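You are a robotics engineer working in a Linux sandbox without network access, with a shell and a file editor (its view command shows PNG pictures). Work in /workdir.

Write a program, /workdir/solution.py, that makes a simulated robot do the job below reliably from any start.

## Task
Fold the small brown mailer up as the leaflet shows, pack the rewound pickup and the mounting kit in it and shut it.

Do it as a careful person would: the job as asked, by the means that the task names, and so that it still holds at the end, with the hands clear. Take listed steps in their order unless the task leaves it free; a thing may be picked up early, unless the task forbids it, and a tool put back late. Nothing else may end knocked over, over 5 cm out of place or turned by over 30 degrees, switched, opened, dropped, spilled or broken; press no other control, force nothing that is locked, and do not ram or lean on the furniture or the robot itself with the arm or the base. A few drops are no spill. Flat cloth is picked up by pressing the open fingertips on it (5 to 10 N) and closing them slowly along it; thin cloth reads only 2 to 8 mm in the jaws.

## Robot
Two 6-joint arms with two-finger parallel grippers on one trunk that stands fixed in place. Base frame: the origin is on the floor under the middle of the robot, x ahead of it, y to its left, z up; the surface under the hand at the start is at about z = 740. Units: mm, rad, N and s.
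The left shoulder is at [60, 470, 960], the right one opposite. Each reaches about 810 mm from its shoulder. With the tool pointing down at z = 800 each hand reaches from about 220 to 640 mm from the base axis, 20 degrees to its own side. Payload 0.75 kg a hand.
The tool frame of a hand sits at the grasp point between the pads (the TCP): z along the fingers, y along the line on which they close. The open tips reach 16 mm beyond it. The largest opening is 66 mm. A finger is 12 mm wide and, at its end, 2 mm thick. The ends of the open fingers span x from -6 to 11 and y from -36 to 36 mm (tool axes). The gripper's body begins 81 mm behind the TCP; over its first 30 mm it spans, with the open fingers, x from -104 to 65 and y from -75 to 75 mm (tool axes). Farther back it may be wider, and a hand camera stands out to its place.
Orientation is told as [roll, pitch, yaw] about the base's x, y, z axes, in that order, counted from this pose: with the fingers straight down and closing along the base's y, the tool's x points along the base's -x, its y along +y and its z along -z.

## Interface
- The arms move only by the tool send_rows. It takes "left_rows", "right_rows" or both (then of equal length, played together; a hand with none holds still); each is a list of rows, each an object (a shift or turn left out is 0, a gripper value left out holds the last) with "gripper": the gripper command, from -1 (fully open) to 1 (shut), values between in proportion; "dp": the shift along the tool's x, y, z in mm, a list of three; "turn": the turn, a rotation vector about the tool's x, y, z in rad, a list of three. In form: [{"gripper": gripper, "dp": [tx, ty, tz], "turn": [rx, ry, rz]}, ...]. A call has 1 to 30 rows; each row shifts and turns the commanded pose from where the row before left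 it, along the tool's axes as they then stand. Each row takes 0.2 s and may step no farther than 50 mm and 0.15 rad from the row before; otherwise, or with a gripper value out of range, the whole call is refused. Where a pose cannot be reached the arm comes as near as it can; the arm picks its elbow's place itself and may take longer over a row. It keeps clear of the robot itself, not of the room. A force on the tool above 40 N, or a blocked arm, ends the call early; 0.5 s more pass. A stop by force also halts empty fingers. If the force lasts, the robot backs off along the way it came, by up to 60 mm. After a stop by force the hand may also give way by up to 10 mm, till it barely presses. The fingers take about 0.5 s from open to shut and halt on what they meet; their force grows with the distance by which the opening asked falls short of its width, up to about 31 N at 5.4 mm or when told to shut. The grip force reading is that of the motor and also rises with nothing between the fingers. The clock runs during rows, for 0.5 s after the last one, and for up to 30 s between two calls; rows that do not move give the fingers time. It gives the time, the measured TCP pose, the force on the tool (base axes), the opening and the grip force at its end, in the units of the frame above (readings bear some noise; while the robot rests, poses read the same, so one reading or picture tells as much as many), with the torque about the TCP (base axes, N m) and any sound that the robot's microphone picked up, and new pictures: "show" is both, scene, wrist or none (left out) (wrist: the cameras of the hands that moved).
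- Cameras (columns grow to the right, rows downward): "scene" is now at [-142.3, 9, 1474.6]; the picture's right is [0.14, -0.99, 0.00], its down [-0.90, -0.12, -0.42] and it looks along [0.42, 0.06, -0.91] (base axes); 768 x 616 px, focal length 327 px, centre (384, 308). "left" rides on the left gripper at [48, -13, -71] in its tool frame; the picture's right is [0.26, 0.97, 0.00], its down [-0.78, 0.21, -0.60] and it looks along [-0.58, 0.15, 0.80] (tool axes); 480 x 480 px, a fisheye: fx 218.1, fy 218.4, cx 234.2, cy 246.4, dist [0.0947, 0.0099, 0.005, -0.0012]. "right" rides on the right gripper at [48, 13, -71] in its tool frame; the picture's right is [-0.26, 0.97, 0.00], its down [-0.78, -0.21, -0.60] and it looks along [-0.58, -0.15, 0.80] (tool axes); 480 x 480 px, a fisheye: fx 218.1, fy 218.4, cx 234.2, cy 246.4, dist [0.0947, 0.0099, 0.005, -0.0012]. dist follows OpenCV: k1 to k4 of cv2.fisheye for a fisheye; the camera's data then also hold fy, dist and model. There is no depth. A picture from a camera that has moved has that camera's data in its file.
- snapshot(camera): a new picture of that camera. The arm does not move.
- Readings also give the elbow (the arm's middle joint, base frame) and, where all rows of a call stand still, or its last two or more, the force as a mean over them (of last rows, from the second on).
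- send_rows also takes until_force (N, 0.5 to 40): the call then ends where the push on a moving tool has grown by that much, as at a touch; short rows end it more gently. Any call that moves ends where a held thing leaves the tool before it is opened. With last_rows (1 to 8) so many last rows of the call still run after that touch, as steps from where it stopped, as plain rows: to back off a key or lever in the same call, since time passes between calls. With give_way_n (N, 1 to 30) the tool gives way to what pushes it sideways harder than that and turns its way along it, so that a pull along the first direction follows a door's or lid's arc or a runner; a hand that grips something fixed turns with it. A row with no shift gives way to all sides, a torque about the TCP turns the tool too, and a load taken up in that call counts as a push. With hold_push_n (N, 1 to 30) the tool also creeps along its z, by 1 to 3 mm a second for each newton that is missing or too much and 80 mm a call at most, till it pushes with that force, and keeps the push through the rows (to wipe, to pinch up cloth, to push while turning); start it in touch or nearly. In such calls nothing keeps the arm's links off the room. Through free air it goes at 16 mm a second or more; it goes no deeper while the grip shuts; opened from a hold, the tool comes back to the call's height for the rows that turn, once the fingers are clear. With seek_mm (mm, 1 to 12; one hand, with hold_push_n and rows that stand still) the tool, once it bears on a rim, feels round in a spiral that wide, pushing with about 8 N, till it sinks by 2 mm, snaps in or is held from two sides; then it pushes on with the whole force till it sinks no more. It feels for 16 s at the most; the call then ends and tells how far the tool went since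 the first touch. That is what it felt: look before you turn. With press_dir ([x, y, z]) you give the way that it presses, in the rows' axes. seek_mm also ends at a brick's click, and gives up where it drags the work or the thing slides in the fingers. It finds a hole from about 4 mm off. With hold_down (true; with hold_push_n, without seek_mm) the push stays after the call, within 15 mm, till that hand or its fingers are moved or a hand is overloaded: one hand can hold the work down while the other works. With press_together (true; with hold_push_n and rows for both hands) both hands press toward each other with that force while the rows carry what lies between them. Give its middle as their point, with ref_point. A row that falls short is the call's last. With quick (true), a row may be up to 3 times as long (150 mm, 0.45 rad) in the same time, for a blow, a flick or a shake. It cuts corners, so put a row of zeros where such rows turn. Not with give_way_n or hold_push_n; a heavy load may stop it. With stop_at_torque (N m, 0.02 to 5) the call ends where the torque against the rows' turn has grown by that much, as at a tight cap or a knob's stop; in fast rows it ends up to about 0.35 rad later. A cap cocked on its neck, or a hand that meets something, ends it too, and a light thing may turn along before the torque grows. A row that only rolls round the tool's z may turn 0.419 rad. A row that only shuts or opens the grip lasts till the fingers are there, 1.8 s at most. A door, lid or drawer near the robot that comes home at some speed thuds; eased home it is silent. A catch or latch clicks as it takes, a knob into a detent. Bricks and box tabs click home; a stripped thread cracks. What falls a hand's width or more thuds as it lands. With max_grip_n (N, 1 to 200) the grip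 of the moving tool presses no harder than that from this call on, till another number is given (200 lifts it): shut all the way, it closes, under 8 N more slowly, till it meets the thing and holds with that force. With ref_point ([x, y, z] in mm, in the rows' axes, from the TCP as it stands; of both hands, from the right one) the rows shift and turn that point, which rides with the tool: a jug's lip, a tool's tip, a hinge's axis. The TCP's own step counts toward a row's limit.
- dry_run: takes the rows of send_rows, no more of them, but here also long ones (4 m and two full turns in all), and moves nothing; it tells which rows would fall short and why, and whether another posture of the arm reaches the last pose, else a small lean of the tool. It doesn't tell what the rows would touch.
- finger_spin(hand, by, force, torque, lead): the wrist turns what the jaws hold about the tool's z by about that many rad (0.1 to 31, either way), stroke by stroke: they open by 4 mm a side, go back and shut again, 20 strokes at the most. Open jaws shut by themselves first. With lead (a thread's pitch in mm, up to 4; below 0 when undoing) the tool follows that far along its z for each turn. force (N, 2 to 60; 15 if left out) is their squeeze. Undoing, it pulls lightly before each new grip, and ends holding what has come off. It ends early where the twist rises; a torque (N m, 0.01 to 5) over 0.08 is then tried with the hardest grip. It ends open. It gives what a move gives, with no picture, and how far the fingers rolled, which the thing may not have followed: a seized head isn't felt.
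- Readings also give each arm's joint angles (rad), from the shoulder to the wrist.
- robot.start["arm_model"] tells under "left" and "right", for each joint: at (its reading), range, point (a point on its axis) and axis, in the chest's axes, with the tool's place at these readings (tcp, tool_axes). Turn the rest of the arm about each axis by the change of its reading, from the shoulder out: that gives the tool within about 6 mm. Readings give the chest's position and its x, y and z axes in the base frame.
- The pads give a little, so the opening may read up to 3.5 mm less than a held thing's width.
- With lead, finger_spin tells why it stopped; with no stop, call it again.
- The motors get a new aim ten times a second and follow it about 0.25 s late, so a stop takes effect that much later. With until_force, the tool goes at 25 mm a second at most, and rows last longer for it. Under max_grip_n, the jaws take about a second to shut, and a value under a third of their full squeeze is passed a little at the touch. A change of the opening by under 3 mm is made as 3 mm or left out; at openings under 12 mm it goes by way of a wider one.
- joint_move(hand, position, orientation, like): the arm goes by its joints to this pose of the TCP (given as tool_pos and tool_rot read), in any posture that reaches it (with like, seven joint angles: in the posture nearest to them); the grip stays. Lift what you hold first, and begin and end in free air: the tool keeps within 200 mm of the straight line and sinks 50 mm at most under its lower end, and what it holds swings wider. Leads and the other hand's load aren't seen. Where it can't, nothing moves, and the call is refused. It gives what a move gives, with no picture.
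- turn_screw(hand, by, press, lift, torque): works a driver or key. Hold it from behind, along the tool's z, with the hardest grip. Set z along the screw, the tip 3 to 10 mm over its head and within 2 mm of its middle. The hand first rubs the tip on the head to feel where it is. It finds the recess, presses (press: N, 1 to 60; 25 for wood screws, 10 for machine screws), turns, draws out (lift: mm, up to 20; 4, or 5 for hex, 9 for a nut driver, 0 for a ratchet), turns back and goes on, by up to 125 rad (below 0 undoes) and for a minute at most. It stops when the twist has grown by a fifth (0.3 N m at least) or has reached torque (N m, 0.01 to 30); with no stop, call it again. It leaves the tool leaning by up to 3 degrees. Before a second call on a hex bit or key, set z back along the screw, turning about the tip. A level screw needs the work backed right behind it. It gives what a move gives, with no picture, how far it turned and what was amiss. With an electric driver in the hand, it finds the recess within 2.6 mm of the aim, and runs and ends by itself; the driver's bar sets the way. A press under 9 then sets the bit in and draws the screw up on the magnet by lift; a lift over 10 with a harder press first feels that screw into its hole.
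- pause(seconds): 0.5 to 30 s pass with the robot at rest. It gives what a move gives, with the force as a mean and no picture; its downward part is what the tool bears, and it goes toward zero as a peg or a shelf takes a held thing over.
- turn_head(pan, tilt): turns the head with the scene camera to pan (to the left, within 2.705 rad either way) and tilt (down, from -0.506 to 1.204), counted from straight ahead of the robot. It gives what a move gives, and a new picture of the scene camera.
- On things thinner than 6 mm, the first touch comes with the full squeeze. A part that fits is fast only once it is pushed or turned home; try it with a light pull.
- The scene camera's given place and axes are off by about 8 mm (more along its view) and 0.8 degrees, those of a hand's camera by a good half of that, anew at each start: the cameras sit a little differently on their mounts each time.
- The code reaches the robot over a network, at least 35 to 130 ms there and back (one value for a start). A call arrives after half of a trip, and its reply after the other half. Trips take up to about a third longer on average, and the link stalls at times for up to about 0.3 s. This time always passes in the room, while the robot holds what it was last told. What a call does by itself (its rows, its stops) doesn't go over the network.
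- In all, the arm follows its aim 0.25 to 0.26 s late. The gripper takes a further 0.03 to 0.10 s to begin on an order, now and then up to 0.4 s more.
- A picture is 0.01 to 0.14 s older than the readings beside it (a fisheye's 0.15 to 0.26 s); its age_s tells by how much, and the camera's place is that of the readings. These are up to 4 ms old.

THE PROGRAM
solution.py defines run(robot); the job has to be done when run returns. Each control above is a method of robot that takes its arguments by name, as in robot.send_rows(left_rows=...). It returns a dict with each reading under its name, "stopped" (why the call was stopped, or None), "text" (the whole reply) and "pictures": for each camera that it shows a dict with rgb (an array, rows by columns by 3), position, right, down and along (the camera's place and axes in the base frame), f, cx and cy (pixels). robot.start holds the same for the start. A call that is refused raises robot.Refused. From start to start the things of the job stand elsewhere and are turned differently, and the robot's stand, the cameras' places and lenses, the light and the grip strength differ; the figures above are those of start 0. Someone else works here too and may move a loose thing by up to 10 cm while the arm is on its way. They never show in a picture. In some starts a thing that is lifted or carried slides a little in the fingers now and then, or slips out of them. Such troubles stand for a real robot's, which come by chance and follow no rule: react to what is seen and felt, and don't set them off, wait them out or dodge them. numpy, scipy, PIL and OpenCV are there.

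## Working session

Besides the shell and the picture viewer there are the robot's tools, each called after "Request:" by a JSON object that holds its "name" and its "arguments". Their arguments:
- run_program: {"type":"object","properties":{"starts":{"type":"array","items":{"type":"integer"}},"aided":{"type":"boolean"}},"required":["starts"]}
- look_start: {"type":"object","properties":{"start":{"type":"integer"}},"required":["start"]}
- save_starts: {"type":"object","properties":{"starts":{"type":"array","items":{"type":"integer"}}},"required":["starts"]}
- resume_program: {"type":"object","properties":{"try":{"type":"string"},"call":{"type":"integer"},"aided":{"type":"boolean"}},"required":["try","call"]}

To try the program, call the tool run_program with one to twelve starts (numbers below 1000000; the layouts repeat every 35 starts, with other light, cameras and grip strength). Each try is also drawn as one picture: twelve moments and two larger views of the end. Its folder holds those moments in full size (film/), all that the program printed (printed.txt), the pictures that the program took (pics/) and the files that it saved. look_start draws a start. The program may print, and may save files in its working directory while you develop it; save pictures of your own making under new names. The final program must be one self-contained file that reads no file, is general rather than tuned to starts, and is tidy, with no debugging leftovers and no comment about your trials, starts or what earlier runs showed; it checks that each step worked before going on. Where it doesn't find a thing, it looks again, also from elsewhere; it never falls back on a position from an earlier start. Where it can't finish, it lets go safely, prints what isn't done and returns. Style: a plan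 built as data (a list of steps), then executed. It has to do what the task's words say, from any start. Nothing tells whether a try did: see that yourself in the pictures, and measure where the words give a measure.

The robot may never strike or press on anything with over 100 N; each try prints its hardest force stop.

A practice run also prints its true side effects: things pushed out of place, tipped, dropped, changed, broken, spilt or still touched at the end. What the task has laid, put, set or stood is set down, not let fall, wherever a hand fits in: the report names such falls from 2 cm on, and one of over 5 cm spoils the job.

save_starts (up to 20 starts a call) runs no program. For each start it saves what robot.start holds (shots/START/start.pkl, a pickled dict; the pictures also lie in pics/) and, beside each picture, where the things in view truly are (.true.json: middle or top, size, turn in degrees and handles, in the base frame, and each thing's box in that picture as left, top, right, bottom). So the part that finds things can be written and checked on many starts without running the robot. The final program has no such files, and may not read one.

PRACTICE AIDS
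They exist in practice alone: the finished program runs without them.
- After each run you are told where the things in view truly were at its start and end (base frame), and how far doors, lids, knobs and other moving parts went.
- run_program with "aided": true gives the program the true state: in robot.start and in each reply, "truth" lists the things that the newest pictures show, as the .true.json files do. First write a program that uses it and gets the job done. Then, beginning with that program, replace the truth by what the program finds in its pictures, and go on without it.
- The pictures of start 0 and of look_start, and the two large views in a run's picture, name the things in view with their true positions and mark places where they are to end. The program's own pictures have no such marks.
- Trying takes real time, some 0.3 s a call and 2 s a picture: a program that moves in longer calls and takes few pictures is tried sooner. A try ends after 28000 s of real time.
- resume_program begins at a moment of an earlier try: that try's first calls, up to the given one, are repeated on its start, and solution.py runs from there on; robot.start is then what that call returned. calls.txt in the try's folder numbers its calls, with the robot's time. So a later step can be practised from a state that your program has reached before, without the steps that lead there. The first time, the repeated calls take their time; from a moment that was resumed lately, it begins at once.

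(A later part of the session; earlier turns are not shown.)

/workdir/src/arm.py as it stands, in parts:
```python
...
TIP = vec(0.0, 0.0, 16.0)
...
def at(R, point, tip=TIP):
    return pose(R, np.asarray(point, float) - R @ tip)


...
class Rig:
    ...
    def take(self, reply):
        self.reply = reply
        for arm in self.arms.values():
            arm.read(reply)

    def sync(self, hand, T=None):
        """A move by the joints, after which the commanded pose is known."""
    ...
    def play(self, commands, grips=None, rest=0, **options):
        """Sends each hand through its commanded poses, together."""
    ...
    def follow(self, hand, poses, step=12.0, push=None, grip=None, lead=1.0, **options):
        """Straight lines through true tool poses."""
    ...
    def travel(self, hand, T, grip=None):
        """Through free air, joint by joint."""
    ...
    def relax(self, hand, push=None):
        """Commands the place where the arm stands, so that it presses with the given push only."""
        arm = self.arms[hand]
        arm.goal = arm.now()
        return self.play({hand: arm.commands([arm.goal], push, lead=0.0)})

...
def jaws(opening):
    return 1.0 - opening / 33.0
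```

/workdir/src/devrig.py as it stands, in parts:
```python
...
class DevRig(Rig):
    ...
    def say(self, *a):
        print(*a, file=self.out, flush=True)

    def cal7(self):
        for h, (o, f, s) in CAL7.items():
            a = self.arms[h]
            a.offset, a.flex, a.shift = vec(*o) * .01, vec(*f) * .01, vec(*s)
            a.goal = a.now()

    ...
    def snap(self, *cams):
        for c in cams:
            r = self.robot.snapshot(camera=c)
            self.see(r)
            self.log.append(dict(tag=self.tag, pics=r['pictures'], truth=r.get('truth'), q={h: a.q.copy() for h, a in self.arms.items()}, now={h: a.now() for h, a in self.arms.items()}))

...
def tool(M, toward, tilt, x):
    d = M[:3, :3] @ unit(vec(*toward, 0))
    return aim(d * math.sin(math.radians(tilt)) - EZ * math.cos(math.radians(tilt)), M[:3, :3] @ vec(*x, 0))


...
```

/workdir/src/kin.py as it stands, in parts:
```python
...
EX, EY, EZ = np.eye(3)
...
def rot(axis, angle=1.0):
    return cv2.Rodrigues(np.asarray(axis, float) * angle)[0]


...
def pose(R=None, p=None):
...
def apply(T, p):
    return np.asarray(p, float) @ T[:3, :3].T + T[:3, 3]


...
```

```bash
cd /workdir && cat src/arm.py src/devrig.py src/e2.py && cat dev.py pics.py mk
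```

```text
LAG = vec(0.003, 0.0095, 0.0075, 0.002, 0.0035, 0.002)
LAG_BY_LOAD = vec(0.0, 0.00125, 0.0, 0.0, 0.0, 0.0)
SAG = vec(0.0, 0.0029, 0.002, 0.0, 0.007, 0.0)
STIFF = vec(200.0, 200.0, 160.0, 40.0, 40.0, 20.0)
TIP = vec(0.0, 0.0, 16.0)


def weight_torque(hand, q):
    T, axes, points = chain(hand, q)
    links = ((0.8, (points[1] + points[2]) / 2, 2), (0.9, (points[2] + points[3]) / 2, 3),
             (0.9, points[3] + T[:3, 2] * 90, 5))
    torque = np.zeros(6)
    for mass, at, n in links:
        lever = at - points[:n]
        torque[:n] += mass * 9.81e-3 * (axes[:n, 1] * lever[:, 0] - axes[:n, 0] * lever[:, 1])
    return torque


def aim(z, x):
    """Axes of a tool that points along z, with its x as near to x as can be."""
    z = unit(z)
    x = unit(np.asarray(x, float) - z * np.dot(x, z))
    return np.column_stack([x, np.cross(z, x), z])


def at(R, point, tip=TIP):
    return pose(R, np.asarray(point, float) - R @ tip)


def blend(A, B, t):
    w = rotvec(A[:3, :3].T @ B[:3, :3])
    return pose(A[:3, :3] @ rot(w, t), A[:3, 3] + (B[:3, 3] - A[:3, 3]) * t)


def gap(A, B):
    return np.linalg.norm(A[:3, 3] - B[:3, 3]), np.linalg.norm(rotvec(A[:3, :3].T @ B[:3, :3]))


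def line(A, B, step, turn=0.1):
    d, a = gap(A, B)
    n = max(1, math.ceil(max(d / step, a / turn)))
    return [blend(A, B, (i + 1) / n) for i in range(n)]


class Arm:
    """One arm: what its readings truly mean, and which commands bring it where it is wanted."""

    def __init__(self, hand, start):
        self.hand = hand
        self.offset = np.zeros(6)
        self.flex = np.zeros(6)
        self.shift = np.zeros(3)
        self.read(start)
        self.command = read_pose(start, hand)
        self.sag = SAG.copy()
        self.goal = self.now()
        self.grip = -1.0

    def read(self, reply):
        self.q = ik(self.hand, read_pose(reply, self.hand), read_joints(reply, self.hand))
        self.opening = reply[self.hand + "_opening"]
        self.force = vec(*reply[self.hand + "_contact_force"])

    def true_pose(self, q):
        T = fk(self.hand, q + self.offset + self.flex * weight_torque(self.hand, q))
        T[:3, 3] += self.shift
        return T

    def now(self):
        return self.true_pose(self.q)

    def joints(self, T):
        q = ik(self.hand, pose(T[:3, :3], T[:3, 3] - self.shift)) - self.offset
        q = q - self.flex * weight_torque(self.hand, q)
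        q[5] = wrap(q[5])
        return q

    def lag(self, q):
        return LAG + LAG_BY_LOAD * np.abs(weight_torque(self.hand, q))

    def strain(self):
        """How far each joint lies short of its command, the weight's part aside."""
        return wrap(ik(self.hand, self.command) - self.q) + self.sag * weight_torque(self.hand, self.q)

    def commands(self, path, push=None, lead=1.0):
        """Commanded poses along a path: each joint is led by its friction, and by a wanted push."""
        before, out = self.q, []
        side = np.clip(self.strain() / self.lag(self.q), -1, 1)
        for T in path:
            q = self.joints(T)
            side = np.clip(side + (q - before) / (LAG * 0.15), -1, 1)
            c = q + self.lag(q) * side * lead - self.sag * weight_torque(self.hand, q)
            if push is not None:
                c += jacobian(self.hand, q)[:3].T @ push * 1e-3 / STIFF
            out.append(fk(self.hand, np.clip(c, LOW + 0.005, HIGH - 0.005)))
            before = q
        return out


class Rig:
    def __init__(self, robot):
        self.robot = robot
        self.reply = robot.start
        self.arms = {hand: Arm(hand, robot.start) for hand in SIDE}
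        self.heard = ""

    def take(self, reply):
        self.reply = reply
        for arm in self.arms.values():
            arm.read(reply)

    def sync(self, hand, T=None):
        """A move by the joints, after which the commanded pose is known."""
        arm = self.arms[hand]
        q = arm.q if T is None else arm.joints(T)
        C = fk(hand, q)
        R = C[:3, :3] @ np.diag([-1.0, 1.0, -1.0])
        angles = [math.atan2(R[2, 1], R[2, 2]), -math.asin(R[2, 0]), math.atan2(R[1, 0], R[0, 0])]
        like = np.insert(q * np.where([1, 0, 0, 1, 0, 1], -SIDE[hand], 1), 2, 0.0)
        arm.command, arm.goal = C, arm.true_pose(q)
        self.take(self.robot.joint_move(hand=hand, position=C[:3, 3].tolist(), orientation=angles,
                                        like=like.tolist()))

    def play(self, commands, grips=None, rest=0, **options):
        """Sends each hand through its commanded poses, together."""
        grips = grips or {}
        hands = list(dict.fromkeys([*commands, *grips]))
        count = max([len(c) for c in commands.values()] + [1])
        poses = {h: [self.arms[h].command] for h in hands}
        for i in range(count):
            ends = {h: commands[h][min(i, len(commands[h]) - 1)] if h in commands else poses[h][-1] for h in hands}
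            parts = max(len(line(poses[h][-1], ends[h], 49.0, 0.147)) for h in hands)
            for h in hands:
                poses[h] += [blend(poses[h][-1], ends[h], (k + 1) / parts) for k in range(parts)]
        for h in hands:
            poses[h] += [poses[h][-1]] * rest
        for first in range(0, len(poses[hands[0]]) - 1, 30):
            rows = {}
            for h in hands:
                part = poses[h][first:first + 31]
                steps = [inv(A) @ B for A, B in zip(part, part[1:])]
                rows[h + "_rows"] = [{"dp": D[:3, 3].tolist(), "turn": rotvec(D[:3, :3]).tolist()} for D in steps]
                if h in grips:
                    self.arms[h].grip = rows[h + "_rows"][0]["gripper"] = float(grips[h])
                self.arms[h].command = part[-1]
            self.take(self.robot.send_rows(**rows, **options))
            if self.reply["stopped"]:
                for arm in self.arms.values():
                    if arm.hand in hands or "measured" in self.reply["stopped"]:
                        arm.command, arm.goal = read_pose(self.reply, arm.hand), arm.now()
                return False
        return True

    def follow(self, hand, poses, step=12.0, push=None, grip=None, lead=1.0, **options):
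        """Straight lines through true tool poses."""
        arm = self.arms[hand]
        path, A = [], arm.goal
        for B in poses:
            path += line(A, B, step)
            A = B
        arm.goal = A
        return self.play({hand: arm.commands(path, push, lead)}, None if grip is None else {hand: grip}, **options)

    def travel(self, hand, T, grip=None):
        """Through free air, joint by joint."""
        arm = self.arms[hand]
        a, b = arm.q, arm.joints(T)
        n = max(len(line(arm.now(), T, 42.0, 0.135)), math.ceil(abs(b[5] - a[5]) / 0.135))
        path = [arm.true_pose(a + (b - a) * (i + 1) / n) for i in range(n)]
        arm.goal = T
        return self.play({hand: arm.commands(path)}, None if grip is None else {hand: grip})

    def relax(self, hand, push=None):
        """Commands the place where the arm stands, so that it presses with the given push only."""
        arm = self.arms[hand]
        arm.goal = arm.now()
        return self.play({hand: arm.commands([arm.goal], push, lead=0.0)})

    def settle(self, hand, within=1.2, tries=3):
        """Takes out what is left between the tool and its goal."""
        arm = self.arms[hand]
        for _ in range(tries):
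            if np.linalg.norm(apply(arm.now(), TIP) - apply(arm.goal, TIP)) < within:
                return True
            miss = arm.joints(arm.goal) - arm.q
            strain, lag = arm.strain(), arm.lag(arm.q)
            turning = (miss * strain < 0.3 * lag * np.abs(miss)) & (np.abs(miss) > 0.0015)
            step = miss + np.where(turning, np.sign(miss) * lag * 0.9 - strain, 0)
            self.play({hand: [fk(hand, ik(hand, arm.command) + step)]})
        return False


def jaws(opening):
    return 1.0 - opening / 33.0


import pickle
CAL7 = {'left': ([0.96, -0.34, -1.33, -2.85, -6.03, 5.51], [0, -0.01, .38, 1.0, -1.42, 0], [-13.05, -2.36, -1.88]),
        'right': ([-0.13, -1.85, 1.13, -1.99, -1.3, 1.97], [0, .09, .18, -.43, -.47, 0], [-3.08, 6.7, -3.44])}


class DevRig(Rig):
    def __init__(self, robot):
        Rig.__init__(self, robot)
        self.log = []
        self.tag = ''
        self.truth = {}
        self.out = open('out.txt', 'w')
        self.see(robot.start)

    def say(self, *a):
        print(*a, file=self.out, flush=True)

    def cal7(self):
        for h, (o, f, s) in CAL7.items():
            a = self.arms[h]
            a.offset, a.flex, a.shift = vec(*o) * .01, vec(*f) * .01, vec(*s)
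            a.goal = a.now()

    def see(self, r):
        for t in r.get('truth') or []:
            self.truth[t['name'].replace('small brown mailer', '').strip()] = t

    def take(self, reply):
        Rig.take(self, reply)
        self.see(reply)
        d = {k: v for k, v in reply.items() if k != 'pictures'}
        d.update(tag=self.tag, cmd={h: a.command.copy() for h, a in self.arms.items()},
                 goal={h: a.goal.copy() for h, a in self.arms.items()}, now={h: a.now() for h, a in self.arms.items()})
        self.log.append(d)
        extra = [l for l in reply['text'].split('\n') if 'sound' in l or 'click' in l or 'hear' in l]
        if reply['stopped'] or extra:
            self.say('   !!', reply['stopped'], extra)

    def snap(self, *cams):
        for c in cams:
            r = self.robot.snapshot(camera=c)
            self.see(r)
            self.log.append(dict(tag=self.tag, pics=r['pictures'], truth=r.get('truth'), q={h: a.q.copy() for h, a in self.arms.items()}, now={h: a.now() for h, a in self.arms.items()}))

    def M(self):
        t = self.truth['']
        return pose(rot(EZ, math.radians(t['yaw'])), [t['centre'][0], t['centre'][1], 740])

    def rep(self, tag, hand, M, finger=0):
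        a = self.arms[hand]
        f = lambda T: np.round(apply(inv(M) @ T, TIP + EY * finger * a.opening / 2), 1)
        fresh = {t['name'].replace('small brown mailer', '').strip(): t for t in self.reply.get('truth') or []}
        ang = {''.join(w[0] for w in n.split()) if ' ' in n else n: t['now'] for n, t in fresh.items() if abs(t.get('now', 0)) > 1.5}
        b = fresh.get('', {})
        self.say('%3d %5.1f %-12s %s goal %s now %s F %s op %.1f' % (len(self.log), self.reply['time'], tag, hand[0], f(a.goal), f(a.now()), np.round(M[:3, :3].T @ a.force), a.opening), ang, b.get('centre'), b.get('yaw'), b.get('tilt'))

    def save(self):
        pickle.dump(self.log, open('log.pkl', 'wb'))


def tool(M, toward, tilt, x):
    d = M[:3, :3] @ unit(vec(*toward, 0))
    return aim(d * math.sin(math.radians(tilt)) - EZ * math.cos(math.radians(tilt)), M[:3, :3] @ vec(*x, 0))


def run(robot):
    G = DevRig(robot)
    try:
        body(G)
    finally:
        G.save()


def body(G):
    G.cal7()
    M = pose(rot(EZ, math.radians(-87.9)), [302, 68, 740])
    P = lambda *p: apply(M, p)
    Rr = tool(M, (-1, 0.3), 40, (1, 0))
    Rl = tool(M, (1, 0), 15, (0, -1))
    f = -np.sign(Rl[:, 1] @ M[:3, 0])
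    G.sync('left', at(Rl, P(-150, 73, 90)))
    G.sync('right', at(Rr, P(60, 80, 60)))
    G.follow('right', [at(Rr, P(60, 80, 15))], grip=1)
    G.follow('right', [at(Rr, P(60, 80, 2))], step=6); G.rep('touch', 'right', M)
    G.relax('right', -EZ * 10); G.rep('hold', 'right', M)

    def scoop(edge, hinge, y, overs):
        M[:2, 3] = G.M()[:2, 3]
        tip = TIP + EY * f * 33
        rep = lambda t: G.rep(t, 'left', M, f)
        G.travel('left', at(Rl, P(edge - 5, y, 15), tip), grip=-1); rep('over')
        G.settle('left'); rep('settled')
        G.follow('left', [at(Rl, P(edge - 5, y, -3), tip)], step=6); rep('down')
        G.relax('left'); rep('relax')
        G.snap('left')
        G.play({}, {'left': jaws(44)}, rest=4, max_grip_n=4); rep('closed')
        G.snap('left')
        A = G.arms['left'].goal
        for h in (5, 10, 20):
            G.follow('left', [pose(None, EZ * h) @ A], step=3); rep('lift')
        G.snap('left', 'scene')
        G.play({}, {'left': jaws(66)}, rest=0)
        r = (hinge - edge) * 0.7
        arc = lambda a: at(Rl, P(hinge - r * math.cos(math.radians(a)), y, 2 + r * math.sin(math.radians(a))), tip)
        G.follow('left', [at(Rl, P(edge - 2, y, 5), tip), at(Rl, P(edge + 10, y, 7), tip)], step=8); rep('under')
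        last = 20
        for over in overs:
            G.follow('left', [arc(a) for a in np.linspace(last, over, 6)], step=8); rep('arc %d' % over)
            G.follow('left', [arc(a) for a in np.linspace(over, max(over - 70, 12), 5)], step=10); rep('back')
            G.take(G.robot.pause(seconds=3)); rep('wait')
            last = max(over - 70, 12)
        G.snap('left', 'scene')
        G.follow('left', [at(Rl, P(edge - 10, y, 70), tip)], step=25)

    scoop(-126, -80, 75, (45, 75, 100, 125))
    G.follow('right', [at(Rr, P(60, 80, 30)), at(Rr, P(60, 0, 30))], step=20)
    G.follow('right', [at(Rr, P(60, 0, 2))], step=8); G.rep('touch', 'right', M)
    G.relax('right', -EZ * 10); G.rep('hold', 'right', M)
    scoop(-205.7, -130, -25, (45, 75, 100))
import pickle, json, glob, os
exec(open('/workdir/src/kin.py').read()); exec(open('/workdir/src/cam.py').read())
np.set_printoptions(precision=2,suppress=True,linewidth=200)
MID={'':(0,0),'back wall':(0,81),'front wall':(0,-80.8),'left back ear':(-102.4,79.5),'left front ear':(-102.4,-79.5),'right back ear':(102.4,79.5),'right front ear':(102.4,-79.5),
'left inner wall':(-177.7,0),'right inner wall':(177.7,0),'left outer wall':(-113,0),'right outer wall':(113,0),'left wall top':(-145.7,0),'right wall top':(145.7,0),'lid':(0,160.4),'left lid wing':(-93.3,160.8),'right lid wing':(93.3,160.8),'tuck flap':(0,236)}
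def flat_truth(things):
    A=[];B=[]
    for t in things:
        n=t['name']
        if n.startswith('small brown mailer') and n[19:] in MID: A.append(MID[n[19:]]);B.append(t['centre'][:2])
    A=np.array(A,float);B=np.array(B,float);a=A-A.mean(0);b=B-B.mean(0)
    th=math.atan2((a[:,0]*b[:,1]-a[:,1]*b[:,0]).sum(),(a*b).sum())
    R=rot(EZ,th); return pose(R,np.r_[B.mean(0)-R[:2,:2]@A.mean(0),740])
def shot(i):
    d=pickle.load(open(f'/workdir/shots/{i}/start.pkl','rb'))
    th=[t for c in ['scene','left','right'] for t in json.load(open(f'/workdir/shots/{i}/pics/000_{c}.true.json'))['things']]
    return d,th
def rectify(v,M,T=None,z=3,s=2.5,xr=(-230,230),yr=(-140,290)):
    X,Y=np.meshgrid(np.arange(xr[0],xr[1],1/s),np.arange(yr[1],yr[0],-1/s))
    uv=v.project(apply(M,np.stack([X,Y,X*0+z],-1)),T).astype(np.float32)
    return cv2.remap(v.rgb,uv[...,0],uv[...,1],cv2.INTER_CUBIC)
def save(name,rgb): cv2.imwrite('/workdir/v/'+name+'.png',np.ascontiguousarray(rgb[...,::-1]))
def grid(ims,n):
    ims=list(ims)
    while len(ims)%n: ims.append(ims[0]*0)
    return np.vstack([np.hstack(ims[i:i+n]) for i in range(0,len(ims),n)])
exec(open('/workdir/src/model.py').read())
exec(open('/workdir/src/arm.py').read())
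def load(run=None):
    run=run or sorted(glob.glob('/workdir/runs/*'))[-1]
    if not os.path.exists(run): run=sorted(glob.glob('/workdir/runs/*'+run+'*'))[0]
    return pickle.load(open(run+'/log.pkl','rb'))
exec(open('/workdir/dev.py').read())
import sys
L=load(sys.argv[1] if sys.argv[1]!='-' else None);ims=[]
S=int(sys.argv[3]) if len(sys.argv)>3 else 400
for i,d in enumerate(L):
    for c,p in d.get('pics',{}).items():
        im=p['rgb']
        if c=='scene':
            u=View(p).project([320,100,780]).astype(int);im=im[max(u[1]-130,0):max(u[1]-130,0)+240,u[0]-120:u[0]+120]
        im=cv2.resize(im,(S,S),interpolation=cv2.INTER_AREA if c!='scene' else cv2.INTER_CUBIC).copy()
        cv2.putText(im,'%d %s %s'%(i+1,c[0],d['tag']),(3,16),0,.55,(0,255,255),2);ims.append(im)
a,b=(sys.argv[2].split(':') if len(sys.argv)>2 else ('',''))
ims=ims[int(a or 0):int(b or 999)]
save('a',grid(ims,max(1,min(len(ims),1700//S))))
#!/bin/bash
cd /workdir/src; cat "$@" > ../solution.py; python3 -m py_compile ../solution.py
```

View /workdir/start0/pics/000_scene.png

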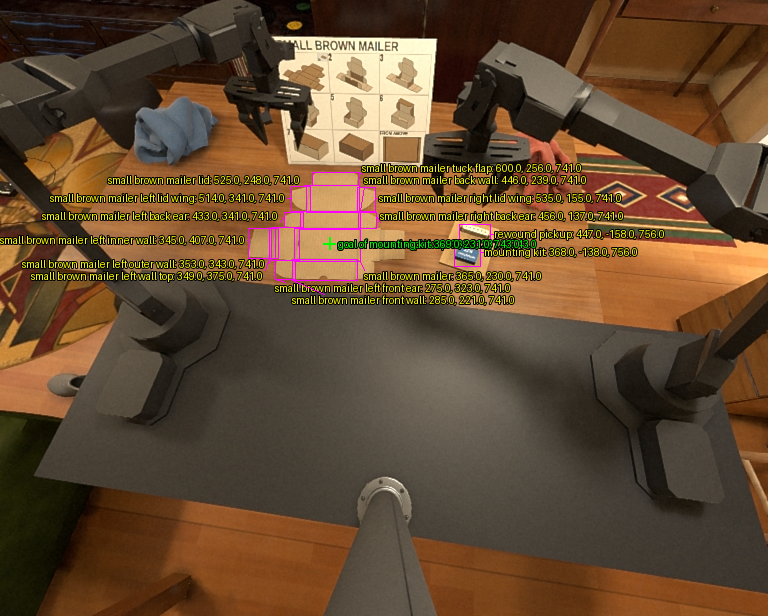

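```bash
cd /workdir && cat runs/008_start7/out.txt | cut -c1-220; python3 pics.py 008 0:8 420; cat flatfit.py; cat an2.py
```

```text
  4   6.6 touch        r goal [60. 80.  2.] now [58.7 81.4  7.1] F [10. -9. 11.] op 0.0 {} [303.0, 70.0, 742.0] -88.0 0
  5   7.5 hold         r goal [58.7 81.4  7.1] now [58.7 81.5  6.8] F [-9.  9.  4.] op 0.0 {} [303.0, 70.0, 742.0] -88.0 0
  6   8.5 over         l goal [-131.   75.   15.] now [-130.1   76.6   16.4] F [-7. -7.  5.] op 65.9 {} [303.0, 70.0, 742.0] -88.0 0
  9  10.8 settled      l goal [-131.   75.   15.] now [-134.    72.8   14.8] F [0. 0. 4.] op 65.9 {} [303.0, 70.0, 742.0] -88.0 0
 10  12.0 down         l goal [-131.   75.   -3.] now [-130.1   76.3    0. ] F [-6. -6. 13.] op 65.9 {} [303.0, 70.0, 742.0] -88.0 0
 11  12.7 relax        l goal [-130.1   76.3    0. ] now [-1.30e+02  7.62e+01 -1.00e-01] F [2. 5. 3.] op 65.9 {} [303.0, 69.0, 742.0] -88.0 0
 13  15.8 closed       l goal [-119.5   76.2    2.9] now [-124.4   78.4    1.8] F [-4.  2. -0.] op 43.9 {} [303.0, 69.0, 742.0] -88.0 0
 15  16.8 lift         l goal [-119.1   76.2    8. ] now [-119.7   77.9    7.6] F [-1.  1. -8.] op 43.2 {} [303.0, 69.0, 742.0] -88.0 0
 16  17.8 lift         l goal [-119.1   76.2   13. ] now [-119.4   76.2   11.8] F [ 7.  9. -9.] op 43.2 {} [303.0, 69.0, 742.0] -88.0 0
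 17  19.1 lift         l goal [-119.1   76.2   23. ] now [-119.7   75.    21.1] F [-0. -1. -8.] op 43.2 {} [303.0, 69.0, 742.0] -88.0 0
 21  22.5 under        l goal [-116.   75.    7.] now [-115.2   75.1    6.5] F [-8. -7.  3.] op 65.9 {} [303.0, 69.0, 742.0] -88.0 0
 22  24.4 arc 45       l goal [-102.7   75.    24.8] now [-102.8   75.3   24.6] F [-0.  0. -9.] op 65.9 {} [303.0, 68.0, 742.0] -88.0 0
 23  26.0 back         l goal [-111.4   75.     8.7] now [-111.6   75.3    8. ] F [2. 1. 5.] op 65.9 {} [303.0, 68.0, 742.0] -88.0 0
 24  29.6 wait         l goal [-111.4   75.     8.7] now [-112.5   74.9    7. ] F [ 1. -0.  4.] op 65.9 {} [303.0, 68.0, 742.0] -88.0 0
 25  31.3 arc 75       l goal [-88.3  75.   33.1] now [-88.2  75.4  33.2] F [-10.  -9.   3.] op 65.9 {} [303.0, 68.0, 742.0] -88.0 0
 26  32.9 back         l goal [-111.4   75.     8.7] now [-112.2   74.6    9.1] F [2. 1. 5.] op 65.9 {} [303.0, 68.0, 742.0] -88.0 0
 27  36.5 wait         l goal [-111.4   75.     8.7] now [-112.9   74.6    7.8] F [1. 1. 4.] op 65.9 {} [303.0, 68.0, 742.0] -88.0 0
 28  39.2 arc 100      l goal [-74.4  75.   33.7] now [-74.5  76.3  33.9] F [-10. -10.   3.] op 65.9 {} [303.0, 68.0, 742.0] -88.0 0
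 29  40.8 back         l goal [-107.8   75.    18.1] now [-106.3   74.4   17.8] F [2. 1. 5.] op 65.9 {} [303.0, 68.0, 742.0] -88.0 0
 30  44.4 wait         l goal [-107.8   75.    18.1] now [-107.6   73.7   15.9] F [-0. -2.  4.] op 65.9 {} [303.0, 68.0, 742.0] -88.0 0
 31  47.2 arc 125      l goal [-61.5  75.   28.4] now [-61.2  75.4  28.8] F [-10.  -8.   2.] op 65.9 {} [303.0, 68.0, 742.0] -88.0 0
 32  48.8 back         l goal [-98.4  75.   28.4] now [-97.9  75.6  27.5] F [10. 11. -6.] op 65.9 {} [302.0, 68.0, 742.0] -88.0 0
 33  52.3 wait         l goal [-98.4  75.   28.4] now [-98.6  75.4  28.2] F [ 9.  8. -7.] op 65.9 {} [302.0, 68.0, 742.0] -88.0 0
 38  57.2 touch        r goal [60. -0.  2.] now [56.9  1.1  8. ] F [11. -6. 13.] op 0.0 {} [303.0, 70.0, 741.0] -88.0 0
 39  58.2 hold         r goal [56.9  1.1  8. ] now [57.2  1.   7.8] F [-7.  3.  5.] op 0.0 {} [303.0, 70.0, 741.0] -88.0 0
 40  59.5 over         l goal [-210.7  -25.    15. ] now [-209.7  -23.6   14.9] F [ 4.  8. -8.] op 65.9 {} [303.0, 70.0, 741.0] -88.0 0
 41  60.3 settled      l goal [-210.7  -25.    15. ] now [-211.1  -25.9   14.3] F [ 5.  8. -6.] op 65.9 {} [303.0, 70.0, 741.0] -88.0 0
 42  61.4 down         l goal [-210.7  -25.    -3. ] now [-211.9  -26.8    0. ] F [-10.  -4.  31.] op 65.9 {} [303.0, 70.0, 741.0] -88.0 0
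 43  62.2 relax        l goal [-211.9  -26.8    0. ] now [-2.12e+02 -2.71e+01 -1.00e-01] F [-1.  0.  0.] op 65.9 {} [303.0, 70.0, 741.0] -88.0 0
 45  65.0 closed       l goal [-201.6  -26.7    2.8] now [-201.6  -27.2    2.7] F [ 0. -1. -3.] op 44.6 {} [303.0, 70.0, 741.0] -88.0 0
 47  66.1 lift         l goal [-201.6  -26.7    7.8] now [-201.   -26.9    7.5] F [  5.   6. -10.] op 44.6 {} [303.0, 70.0, 741.0] -88.0 0
 48  67.0 lift         l goal [-201.6  -26.7   12.8] now [-202.5  -28.    12.8] F [  5.   3. -10.] op 44.6 {} [303.0, 70.0, 741.0] -88.0 0
 49  68.4 lift         l goal [-201.6  -26.7   22.8] now [-201.1  -25.    23.9] F [ 0.  0. -9.] op 44.6 {} [303.0, 69.0, 741.0] -88.0 0
 53  72.0 under        l goal [-195.7  -25.     7. ] now [-196.5  -25.1    6.1] F [-6. -6.  4.] op 65.9 {} [303.0, 69.0, 741.0] -88.0 0
 54  74.2 arc 45       l goal [-167.4  -25.    39.5] now [-166.8  -24.6   39.6] F [-1.  1. -8.] op 65.9 {} [303.0, 69.0, 741.0] -88.0 0
 55  75.7 back         l goal [-181.8  -25.    13. ] now [-182.6  -25.    12.2] F [2. 2. 6.] op 65.9 {} [303.0, 69.0, 741.0] -88.0 0
 56  79.3 wait         l goal [-181.8  -25.    13. ] now [-183.2  -25.7   11.3] F [2. 0. 5.] op 65.9 {} [303.0, 69.0, 741.0] -88.0 0
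 57  82.0 arc 75       l goal [-143.7  -25.    53.2] now [-143.1  -24.8   52.8] F [-8. -5.  2.] op 65.9 {} [303.0, 69.0, 741.0] -88.0 0
 58  84.4 back         l goal [-181.8  -25.    13. ] now [-182.6  -25.2   13. ] F [2. 1. 6.] op 65.9 {} [303.0, 69.0, 741.0] -88.0 0
 59  88.0 wait         l goal [-181.8  -25.    13. ] now [-183.2  -25.7   12.2] F [1. 1. 6.] op 65.9 {} [303.0, 69.0, 741.0] -88.0 0
 60  91.7 arc 100      l goal [-120.8  -25.    54.2] now [-120.8  -24.3   53.1] F [-8. -6.  2.] op 65.9 {} [303.0, 69.0, 741.0] -88.0 0
 61  94.1 back         l goal [-175.8  -25.    28.5] now [-176.8  -24.2   27.5] F [2. 2. 5.] op 65.9 {} [303.0, 69.0, 741.0] -88.0 0
 62  97.7 wait         l goal [-175.8  -25.    28.5] now [-177.5  -24.8   27. ] F [1. 1. 5.] op 65.9 {} [303.0, 69.0, 741.0] -88.0 0
exec(open('/workdir/dev.py').read())
from scipy.ndimage import map_coordinates, gaussian_filter
def outline_samples(step=5):
    S=4;im=np.zeros((500*S,500*S),np.uint8)
    for n,(_,_,_,o) in PANELS.items(): cv2.fillPoly(im,[np.int32((np.array(o)+[250,200])*S)],1)
    im=cv2.morphologyEx(im,cv2.MORPH_CLOSE,np.ones((13,13)))
    P=[];N=[]
    for n,(_,_,_,o) in PANELS.items():
        o=np.array(o,float)
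        for a,b in zip(o,np.roll(o,-1,0)):
            l=np.linalg.norm(b-a);t=(b-a)/l;nn=vec(t[1],-t[0]);k=max(1,int(l/step))
            for u in (np.arange(k)+.5)/k:
                p=a+u*(b-a);q=np.int32((p+nn*1.5+[250,200])*S)
                if not im[q[1],q[0]]: P.append(p);N.append(nn)
    return np.c_[P,np.zeros(len(P))],np.c_[N,np.zeros(len(P))]
OP,ON=outline_samples()
def feat(rgb):
    f=gaussian_filter(rgb.astype(np.float32),(0.8,0.8,0))
    R,G,B=f[...,0],f[...,1],f[...,2]
    hue=(G-B)/np.maximum(R-B,12)
    ok=(R>55)&(R-B>25)
    return hue,np.log(G+8),cv2.erode(ok.astype(np.uint8),np.ones((3,3))).astype(np.float32)
def fit(v,C,sched=(28,20,14,9,6,4,3,3)):
    """C: camera in mailer frame"""
    hue,lg,ok=feat(v.rgb);C0=C.copy()
    for w in sched:
        P=OP.copy();P[:,2]=np.where(((C[:3,3]-P)*ON).sum(1)>0,0.0,3.0)*0+3
        uv=v.project(P,C);t=v.project(P+np.cross(EZ,ON),C)-uv;n=np.c_[-t[:,1],t[:,0]];n/=np.linalg.norm(n,axis=1)[:,None]
        n*=np.sign(((v.project(P+ON,C)-uv)*n).sum(1))[:,None]
        s=np.arange(-w-4,w+4.1,.5);tt=np.c_[-n[:,1],n[:,0]]
        def samp(im): return np.mean([map_coordinates(im,np.moveaxis((uv[:,None]+k*tt[:,None]+s[None,:,None]*n[:,None])[...,::-1],-1,0),order=1) for k in(-1.5,0,1.5)],0)
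        H,Lg,O=samp(hue),samp(lg),samp(ok)
        k=2 if w<8 else 5
        d=lambda A,k:A[:,8-k:A.shape[1]-8-k]-A[:,8+k:A.shape[1]-8+k]
        resp=np.clip(d(H,k),-.1,.12)*6+np.clip(d(Lg,k),-.3,.4)*(1.5 if w<8 else .5)
        resp*=(d(H,7)>0.03)*(O[:,:-16]>.9)*(O[:,16:]>.9)
        i=resp.argmax(1);sc=resp.max(1);off=s[8:-8][i]
        good=(sc>.18)&(np.abs(off)<w)
        if good.sum()<15: return None,0,0
        J=np.stack([((v.project(P,C@pose(rot(e[3:]),e[:3]))-uv)*n).sum(1) for e in np.diag([1,1,1,.01,.01,.01])*.1],1)*10
        x=np.zeros(6)
        for it in range(8):
            r=off-J@x;W=good/(1+(r/max(w/(1+it),.7))**2)**2
            x=np.linalg.solve(J.T@(J*W[:,None])+np.eye(6)*.02,J.T@(W*off))
        C=C@pose(rot(x[3:]*.01),x[:3])
    inl=good&(np.abs(r)<1.2)
    cov=np.linalg.inv(J[inl].T@J[inl]+np.eye(6)*1e-4)
    return C,inl.sum(),np.sqrt(np.diag(cov)).max()
def fit_multi(v,C,Ttool):
    best=(None,0,0)
    rng=np.random.default_rng(0)
    for k in range(8):
        D=Ttool@pose(rot(rng.normal(size=3)*.04*(k>0)),rng.normal(size=3)*4*(k>0))@inv(Ttool)
        r=fit(v,D@C)
        if r[1]>best[1]: best=r
    return best
if __name__=='__main__':
    out={};acc=[]
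    for run in ('004_start7','004_start15','004_start42'):
        L=pickle.load(open(f'runs/{run}/log.pkl','rb'));M=flat_truth(L[0]['truth']);out[run]=[]
        for d in L:
            for c,p in d['pics'].items():
                if c=='scene':continue
                v=View(p);Tt=inv(M)@read_pose(d,c)
                C,n,sd=fit_multi(v,inv(M)@v.T,Tt)
                if C is None: continue
                out[run].append(dict(hand=c,C=M@C,n=n,sd=sd,read=read_pose(d,c),cam=v.T,pic=p,M=M,opening=d[c+'_opening']))
    pickle.dump(out,open('fits.pkl','wb'))
    for run,o in out.items():
        if run!='004_start15': continue
        for f in o:
            Tt=f['C']@inv(f['cam'])@f['read']
            print(run,f['hand'],f['n'],'%.1f'%f['sd'],'dp',Tt[:3,3]-f['read'][:3,3],'drot(tool,deg)',np.degrees(rotvec(f['read'][:3,:3].T@Tt[:3,:3])),'q',ik(f['hand'],f['read']))
exec(open('/workdir/dev.py').read())
from scipy.optimize import least_squares
out=pickle.load(open('fits.pkl','rb'))
def grav(h,q):
    T,ax,pt=chain(h,q)
    ms=[(0.8,(pt[1]+pt[2])/2,1),(0.9,(pt[2]+pt[3])/2,2),(0.9,pt[3]+T[:3,2]*90,4)]
    return np.array([sum(m*9.81e-3*np.dot(ax[j],np.cross(p-pt[j],-EZ)) for m,p,k in ms if k>=j) for j in range(6)])
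for run,o in out.items():
  for h in SIDE:
    F=[f for f in o if f['hand']==h and f['n']>90 and f['sd']<1.3]
    for f in F: f['q']=ik(h,f['read']);f['g']=grav(h,f['q']);f['X']=inv(f['read'])@f['cam']
    X=F[1]['X']
    def res(x,mode):
        r=[]
        for f in F:
            q=f['q']+x[:6]*.01+(f['g']*x[12:18]*.01 if mode>0 else 0)
            C=fk(h,q)@X@pose(rot(x[9:12]*.01),x[6:9])
            A,B=C@inv(X),f['C']@inv(X)
            r.append(np.r_[B[:3,3]-A[:3,3]-(x[18:21] if mode>1 else 0),np.degrees(rotvec(B[:3,:3]@A[:3,:3].T))*2.5])
        return np.array(r)
    for mode in (0,1,2):
        s=least_squares(lambda x:np.r_[res(x,mode).ravel(),x[:6]/4,x[6:9]/4,x[9:12]/1,x[12:18]/2,x[18:]/5],np.zeros(21),loss='soft_l1')
        r=res(s.x,mode);x=s.x
        print(run[4:],h,len(F),mode,'off',x[:6],'cam',x[6:12],'g',x[[13,14,15,16]],x[18:],'\n      res',r.std(0)/[1,1,1,2.5,2.5,2.5])
  print(np.std([(inv(f['read'])@f['cam'])[:3,3] for f in F],0),X[:3,3])
acc=0;W=0
for run,o in out.items():
    for f in o:
        if f['n']<110: continue
        v=View(f['pic']);im=rectify(v,f['M'],f['C'],s=5,xr=(-220,220),yr=(-120,270)).astype(np.float32)
        Xg,Yg=np.meshgrid(np.arange(-220,220,.2),np.arange(270,-120,-.2));c=apply(inv(f['M']),f['C'][:3,3])
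        d2=(Xg-c[0])**2+(Yg-c[1])**2+c[2]**2
        w=(im[...,0]>90)*(c[2]/d2**1.5*1e4)**2
        acc=acc+im*w[...,None];W=W+w
acc=acc+acc[:,::-1];W=W+W[:,::-1]
im=np.uint8(np.clip((acc/(W[...,None]+1e-9)-[100,60,20])*2,0,255))
for n,(_,_,_,o) in PANELS.items():
    for p in o: cv2.circle(im,(int((p[0]+220)*5),int((270-p[1])*5)),2,(0,0,255),-1)
save('a',im[:,1050:])
```

```bash
cd /workdir && cat > src/e4.py <<'EOF'


def body(G):
    G.cal7()
    M = pose(rot(EZ, math.radians(-87.9)), [302, 68, 740])
    P = lambda *p: apply(M, p)
    Rr = tool(M, (-1, 0.3), 40, (1, 0))
    Rl = tool(M, (1, 0), 6, (0, -1))
    G.sync('left', at(Rl, P(-150, 73, 90)))
    G.sync('right', at(Rr, P(40, 20, 60)))
    G.follow('right', [at(Rr, P(40, 20, 15))], grip=1)
    G.follow('right', [at(Rr, P(40, 20, 2))], step=6); G.rep('touch', 'right', M)
    G.relax('right', -EZ * 14); G.rep('hold', 'right', M)

    def scoop(edge, hinge, y, overs, tilt, how, x=(0, -1)):
        G.say('---', edge, y, tilt, how)
        M[:2, 3] = G.M()[:2, 3]
        Rl = tool(M, (1, 0), tilt, x)
        f = -np.sign(Rl[:, 1] @ M[:3, 0]) * (how != 'shut')
        tip = TIP + EY * f * 33
        rep = lambda t: G.rep(t, 'left', M, f)
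        G.travel('left', at(Rl, P(edge - 5, y, 15), tip), grip=1 if how == 'shut' else -1)
        G.follow('left', [at(Rl, P(edge - 5, y, -2), tip)], step=4); rep('down')
        G.relax('left'); rep('relax')
        if how == 'close':
            G.play({}, {'left': jaws(46)}, rest=4, max_grip_n=4); rep('closed')
            tip = TIP + EY * f * 23
        else:
            G.follow('left', [at(Rl, P(edge + 6, y, -1), tip)], step=3); rep('pushed')
        G.snap('left')
        L = hinge - edge
        arc = lambda a, r: at(Rl, P(hinge - r * math.cos(math.radians(a)), y, r * math.sin(math.radians(a))), tip)
        for h in (5, 12, 22):
            G.follow('left', [arc(math.degrees(math.asin(h / (L - 7))), L - 7)], step=3); rep('lift')
        G.snap('left')
        last = math.degrees(math.asin(22 / (L - 7)))
        r = L * .7
        for over in overs:
            G.follow('left', [arc(a, r) for a in np.linspace(last, over, 6)], step=8); rep('arc %d' % over)
            last = max(over - 80, 12)
            G.follow('left', [arc(a, r) for a in np.linspace(over, last, 5)], step=10); rep('back')
            G.take(G.robot.pause(seconds=3)); rep('wait')
        G.snap('left', 'scene')
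        G.follow('left', [at(Rl, P(edge - 15, y, 15), tip), at(Rl, P(edge - 15, y, 70), tip)], step=25); rep('away')

    scoop(-126, -80, 78, (75, 110), 6, 'close')
    scoop(-126, -80, -75, (75, 110), 25, 'open')
    scoop(-120.3, -72, 170, (75, 110), 25, 'shut')
    scoop(-205.7, -149, -25, (50,), 25, 'shut', x=(-1, 0))
EOF
./mk kin.py cam.py model.py arm.py devrig.py e4.py
```

```text
(no output)
```

Request:
{"name": "run_program", "arguments": {"starts": [7], "aided": true}}

```text
start 7: the program ran to its end; ended at 111 s after 74 calls; force stops 1, the hardest at 41 N; side effects: pickup mailer is still touched; picture: runs/009_start7/film.png
truly, at the start (base frame, mm): small brown mailer middle [302.0, 68.0, 741.0], turned -88.0 degrees; rewound pickup middle [410.0, -174.0, 756.0], turned 130.0 degrees; small brown mailer inside top [306.0, 68.0, 743.0], turned -88.0 degrees; mounting kit middle [347.0, -226.0, 756.0], turned 130.0 degrees; small brown mailer back wall middle [383.0, 71.0, 741.0], turned to -0.0 degrees (shut 90.0, open 0.0); small brown mailer left back ear middle [378.0, 173.0, 741.0], turned to 0.0 degrees (shut 90.0, open 0.0); small brown mailer left outer wall middle [298.0, 181.0, 741.0], turned to -0.0 degrees (shut 90.0, open 0.0); small brown mailer front wall middle [222.0, 65.0, 741.0], turned to 0.0 degrees (shut 90.0, open 0.0); small brown mailer left wall top middle [297.0, 214.0, 741.0], turned to -0.0 degrees (shut 90.0, open 0.0); small brown mailer left front ear middle [219.0, 168.0, 741.0], turned to -0.0 degrees (shut 90.0, open 0.0); small brown mailer lid middle [463.0, 74.0, 741.0], turned to -0.0 degrees (shut 90.0, open 0.0); small brown mailer right back ear middle [385.0, -31.0, 741.0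], turned to 0.0 degrees (shut 90.0, open 0.0); small brown mailer left lid wing middle [459.0, 167.0, 741.0], turned to 0.0 degrees (shut 90.0, open 0.0); small brown mailer left inner wall middle [296.0, 246.0, 741.0], turned to -0.0 degrees (shut 90.0, open 0.0); small brown mailer right outer wall middle [306.0, -45.0, 741.0], turned to -0.0 degrees (shut 90.0, open 0.0); small brown mailer right front ear middle [226.0, -37.0, 741.0], turned to -0.0 degrees (shut 90.0, open 0.0)
truly, at the end (base frame, mm): small brown mailer middle [304.0, 66.0, 742.0], turned -89.0 degrees; small brown mailer inside top [308.0, 66.0, 743.0], turned -89.0 degrees; mounting kit middle [347.0, -226.0, 756.0], turned 130.0 degrees; small brown mailer right outer wall middle [307.0, -47.0, 742.0], turned to 0.0 degrees (shut 90.0, open 0.0); small brown mailer right back ear middle [387.0, -35.0, 742.0], turned to 0.0 degrees (shut 90.0, open 0.0); small brown mailer back wall middle [386.0, 68.0, 742.0], turned to -0.0 degrees (shut 90.0, open 0.0); small brown mailer right wall top middle [308.0, -80.0, 742.0], turned to -0.0 degrees (shut 90.0, open 0.0); small brown mailer left inner wall middle [300.0, 243.0, 742.0], turned to -0.0 degrees (shut 90.0, open 0.0); small brown mailer right front ear middle [228.0, -39.0, 742.0], turned to 0.0 degrees (shut 90.0, open 0.0); small brown mailer front wall middle [224.0, 64.0, 742.0], turned to 0.0 degrees (shut 90.0, open 0.0); small brown mailer left wall top middle [301.0, 211.0, 742.0], turned to -0.0 degrees (shut 90.0, open 0.0); small brown mailer right inner wall middle [309.0, -112.0, 742.0], turned to -0.0 degrees (shut 90.0, open 0.0); small brown mailer left outer wall middle [302.0, 179.0, 742.0], turned to 0.0 degrees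 (shut 90.0, open 0.0); small brown mailer right lid wing middle [468.0, -24.0, 742.0], turned to 0.0 degrees (shut 90.0, open 0.0); small brown mailer lid middle [465.0, 70.0, 741.0], turned to 0.0 degrees (shut 90.0, open 0.0); small brown mailer left front ear middle [222.0, 166.0, 742.0], turned to 0.0 degrees (shut 90.0, open 0.0)
truly, parts that move: small brown mailer back wall turns from 90 (shut) to 0 (open) degrees: -0 at the start, -0 to -0 on the way, -0 at the end; small brown mailer left back ear turns from 90 (shut) to 0 (open) degrees: 0 at the start, 0 to 4.1 on the way, 0.8 at the end; small brown mailer left outer wall turns from 90 (shut) to 0 (open) degrees: -0 at the start, -0 to -0 on the way, 0 at the end; small brown mailer front wall turns from 90 (shut) to 0 (open) degrees: 0 at the start, 0 to 0 on the way, 0 at the end; small brown mailer left wall top turns from 90 (shut) to 0 (open) degrees: -0 at the start, -0 to -0 on the way, -0 at the end; small brown mailer left front ear turns from 90 (shut) to 0 (open) degrees: -0 at the start, -0 to -0 on the way, 0 at the end; small brown mailer lid turns from 90 (shut) to 0 (open) degrees: -0 at the start, -0 to -0 on the way, 0 at the end; small brown mailer right back ear turns from 90 (shut) to 0 (open) degrees: 0 at the start, 0 to 0 on the way, 0 at the end
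```

```bash
cd /workdir && cat runs/009_start7/out.txt | cut -c1-150 | grep -v -e back -e wait -e arc; python3 pics.py 009 0:12 280
```

```text
  4   6.5 touch        r goal [40. 20.  2.] now [38.5 20.8  7.5] F [10. -7. 12.] op 0.0 {} [303.0, 70.0, 741.0] -88.0 0
  5   7.2 hold         r goal [38.5 20.8  7.5] now [38.7 20.7  7.2] F [-11.   6.   6.] op 0.0 {} [303.0, 70.0, 741.0] -88.0 0
--- -126 78 6 close
  7  10.0 down         l goal [-131.   78.   -2.] now [-131.2   77.6   -0.5] F [-0.  0. 11.] op 65.9 {} [303.0, 69.0, 741.0] -88.0 0
  8  10.8 relax        l goal [-131.2   77.6   -0.5] now [-131.4   77.    -0.6] F [-2. -2. -2.] op 65.9 {} [303.0, 69.0, 741.0] -88.0 0
  9  13.4 closed       l goal [-121.2   77.6    0.6] now [-123.1   78.7    0.4] F [ 1.  3. -0.] op 45.7 {} [303.0, 68.0, 741.0] -88.0 0
 11  14.4 lift         l goal [-118.7   78.     5. ] now [-122.1   78.4    3.6] F [-7. -2. -7.] op 46.1 {'lbe': 4.1} [303.0, 68.0, 741.0] -89.0 0
 12  15.6 lift         l goal [-116.8   78.    12. ] now [-116.5   78.7   12. ] F [-1. -1. -9.] op 45.4 {} [303.0, 68.0, 741.0] -89.0 0
 13  17.0 lift         l goal [-111.9   78.    22. ] now [-111.9   77.9   22. ] F [-1.  0. -8.] op 45.4 {} [303.0, 68.0, 741.0] -89.0 0
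 23  34.5 away         l goal [-140.7   78.    70. ] now [-139.7   80.1   69.6] F [ 1. -2. -7.] op 45.4 {} [303.0, 67.0, 741.0] -89.0 0
--- -126 -75 25 open
 25  37.9 down         l goal [-131.  -75.   -2.] now [-1.326e+02 -7.500e+01 -1.000e-01] F [-12.  -2.  21.] op 65.9 {} [303.0, 67.0, 741.0] -89.0 0
 26  38.9 relax        l goal [-1.326e+02 -7.500e+01 -1.000e-01] now [-132.6  -75.1   -0.2] F [-3.  1.  5.] op 65.9 {} [303.0, 67.0, 741.0] -89.0 0
   !! stopped in row 5 (left hand): the force on the tool passed its limit at 41 N (the readings are from after the stop); the commanded pose is now t
 27  40.4 pushed       l goal [-132.7  -75.    -0.4] now [-132.7  -75.    -0.4] F [-3.  1.  6.] op 65.9 {} [303.0, 67.0, 741.0] -89.0 0
 29  42.1 lift         l goal [-118.6  -75.     5. ] now [-116.5  -73.7    8.5] F [-1. -1. -8.] op 65.9 {} [303.0, 67.0, 741.0] -89.0 0
 30  43.2 lift         l goal [-117.1  -75.    12. ] now [-112.9  -73.2   16.1] F [-2.  0. -8.] op 65.9 {} [303.0, 67.0, 741.0] -89.0 0
 31  44.7 lift         l goal [-112.2  -75.    22. ] now [-108.   -73.8   26.5] F [-2.  1. -8.] op 65.9 {} [303.0, 67.0, 741.0] -89.0 0
 41  62.3 away         l goal [-141.  -75.   70.] now [-138.4  -73.2   75. ] F [-0. -1. -8.] op 65.9 {} [303.0, 67.0, 741.0] -89.0 0
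--- -120.3 170 25 shut
 43  66.5 down         l goal [-125.3  170.    -2. ] now [-120.7  173.7    5.8] F [-2. -5.  6.] op 7.9 {} [303.0, 67.0, 741.0] -89.0 0
 44  67.2 relax        l goal [-120.7  173.7    5.8] now [-119.4  172.6    6. ] F [-1. -2. -5.] op 0.0 {} [303.0, 67.0, 741.0] -89.0 0
 45  68.6 pushed       l goal [-114.3  170.    -1. ] now [-109.7  171.9    6.9] F [ -7. -11.   4.] op 0.0 {} [303.0, 67.0, 741.0] -89.0 0
 47  69.9 lift         l goal [-113.  170.    5.] now [-109.9  171.6   11.3] F [ 1.  2. -8.] op 0.0 {} [303.0, 67.0, 741.0] -89.0 0
 48  71.1 lift         l goal [-111.5  170.    12. ] now [-107.7  171.    18.6] F [-2. -1. -9.] op 0.0 {} [303.0, 67.0, 741.0] -89.0 0
 49  72.4 lift         l goal [-107.  170.   22.] now [-103.1  172.2   30.1] F [-0.  0. -6.] op 0.0 {} [303.0, 67.0, 741.0] -89.0 0
 59  89.9 away         l goal [-135.3  170.    70. ] now [-131.5  172.    77.3] F [ 1. -1. -7.] op 0.0 {} [303.0, 67.0, 741.0] -89.0 0
--- -205.7 -25 25 shut
 61  95.6 down         l goal [-210.7  -25.    -2. ] now [-207.3  -24.1    4.2] F [-11.  -8.  21.] op 0.0 {} [303.0, 67.0, 742.0] -89.0 0
 62  96.6 relax        l goal [-207.3  -24.1    4.2] now [-206.4  -25.     4.7] F [ 1.  3. -9.] op 0.0 {} [303.0, 67.0, 742.0] -89.0 0
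 63  98.0 pushed       l goal [-199.7  -25.    -1. ] now [-196.9  -21.9    5.3] F [-10.  -6.  12.] op 0.0 {} [304.0, 66.0, 742.0] -89.0 0
 65  99.3 lift         l goal [-198.4  -25.     5. ] now [-194.1  -22.2   10.1] F [-1.  1. -8.] op 0.0 {} [304.0, 66.0, 742.0] -89.0 0
 66 100.5 lift         l goal [-197.2  -25.    12. ] now [-194.2  -24.2   16.7] F [  3.   4. -10.] op 0.0 {} [304.0, 66.0, 742.0] -89.0 0
 67 101.8 lift         l goal [-193.6  -25.    22. ] now [-190.3  -23.6   26.7] F [-2. -2. -9.] op 0.0 {} [304.0, 66.0, 742.0] -89.0 0
 74 110.7 away         l goal [-220.7  -25.    70. ] now [-219.6  -22.1   74. ] F [ 1. -1. -8.] op 0.0 {} [304.0, 66.0, 742.0] -89.0 0
```

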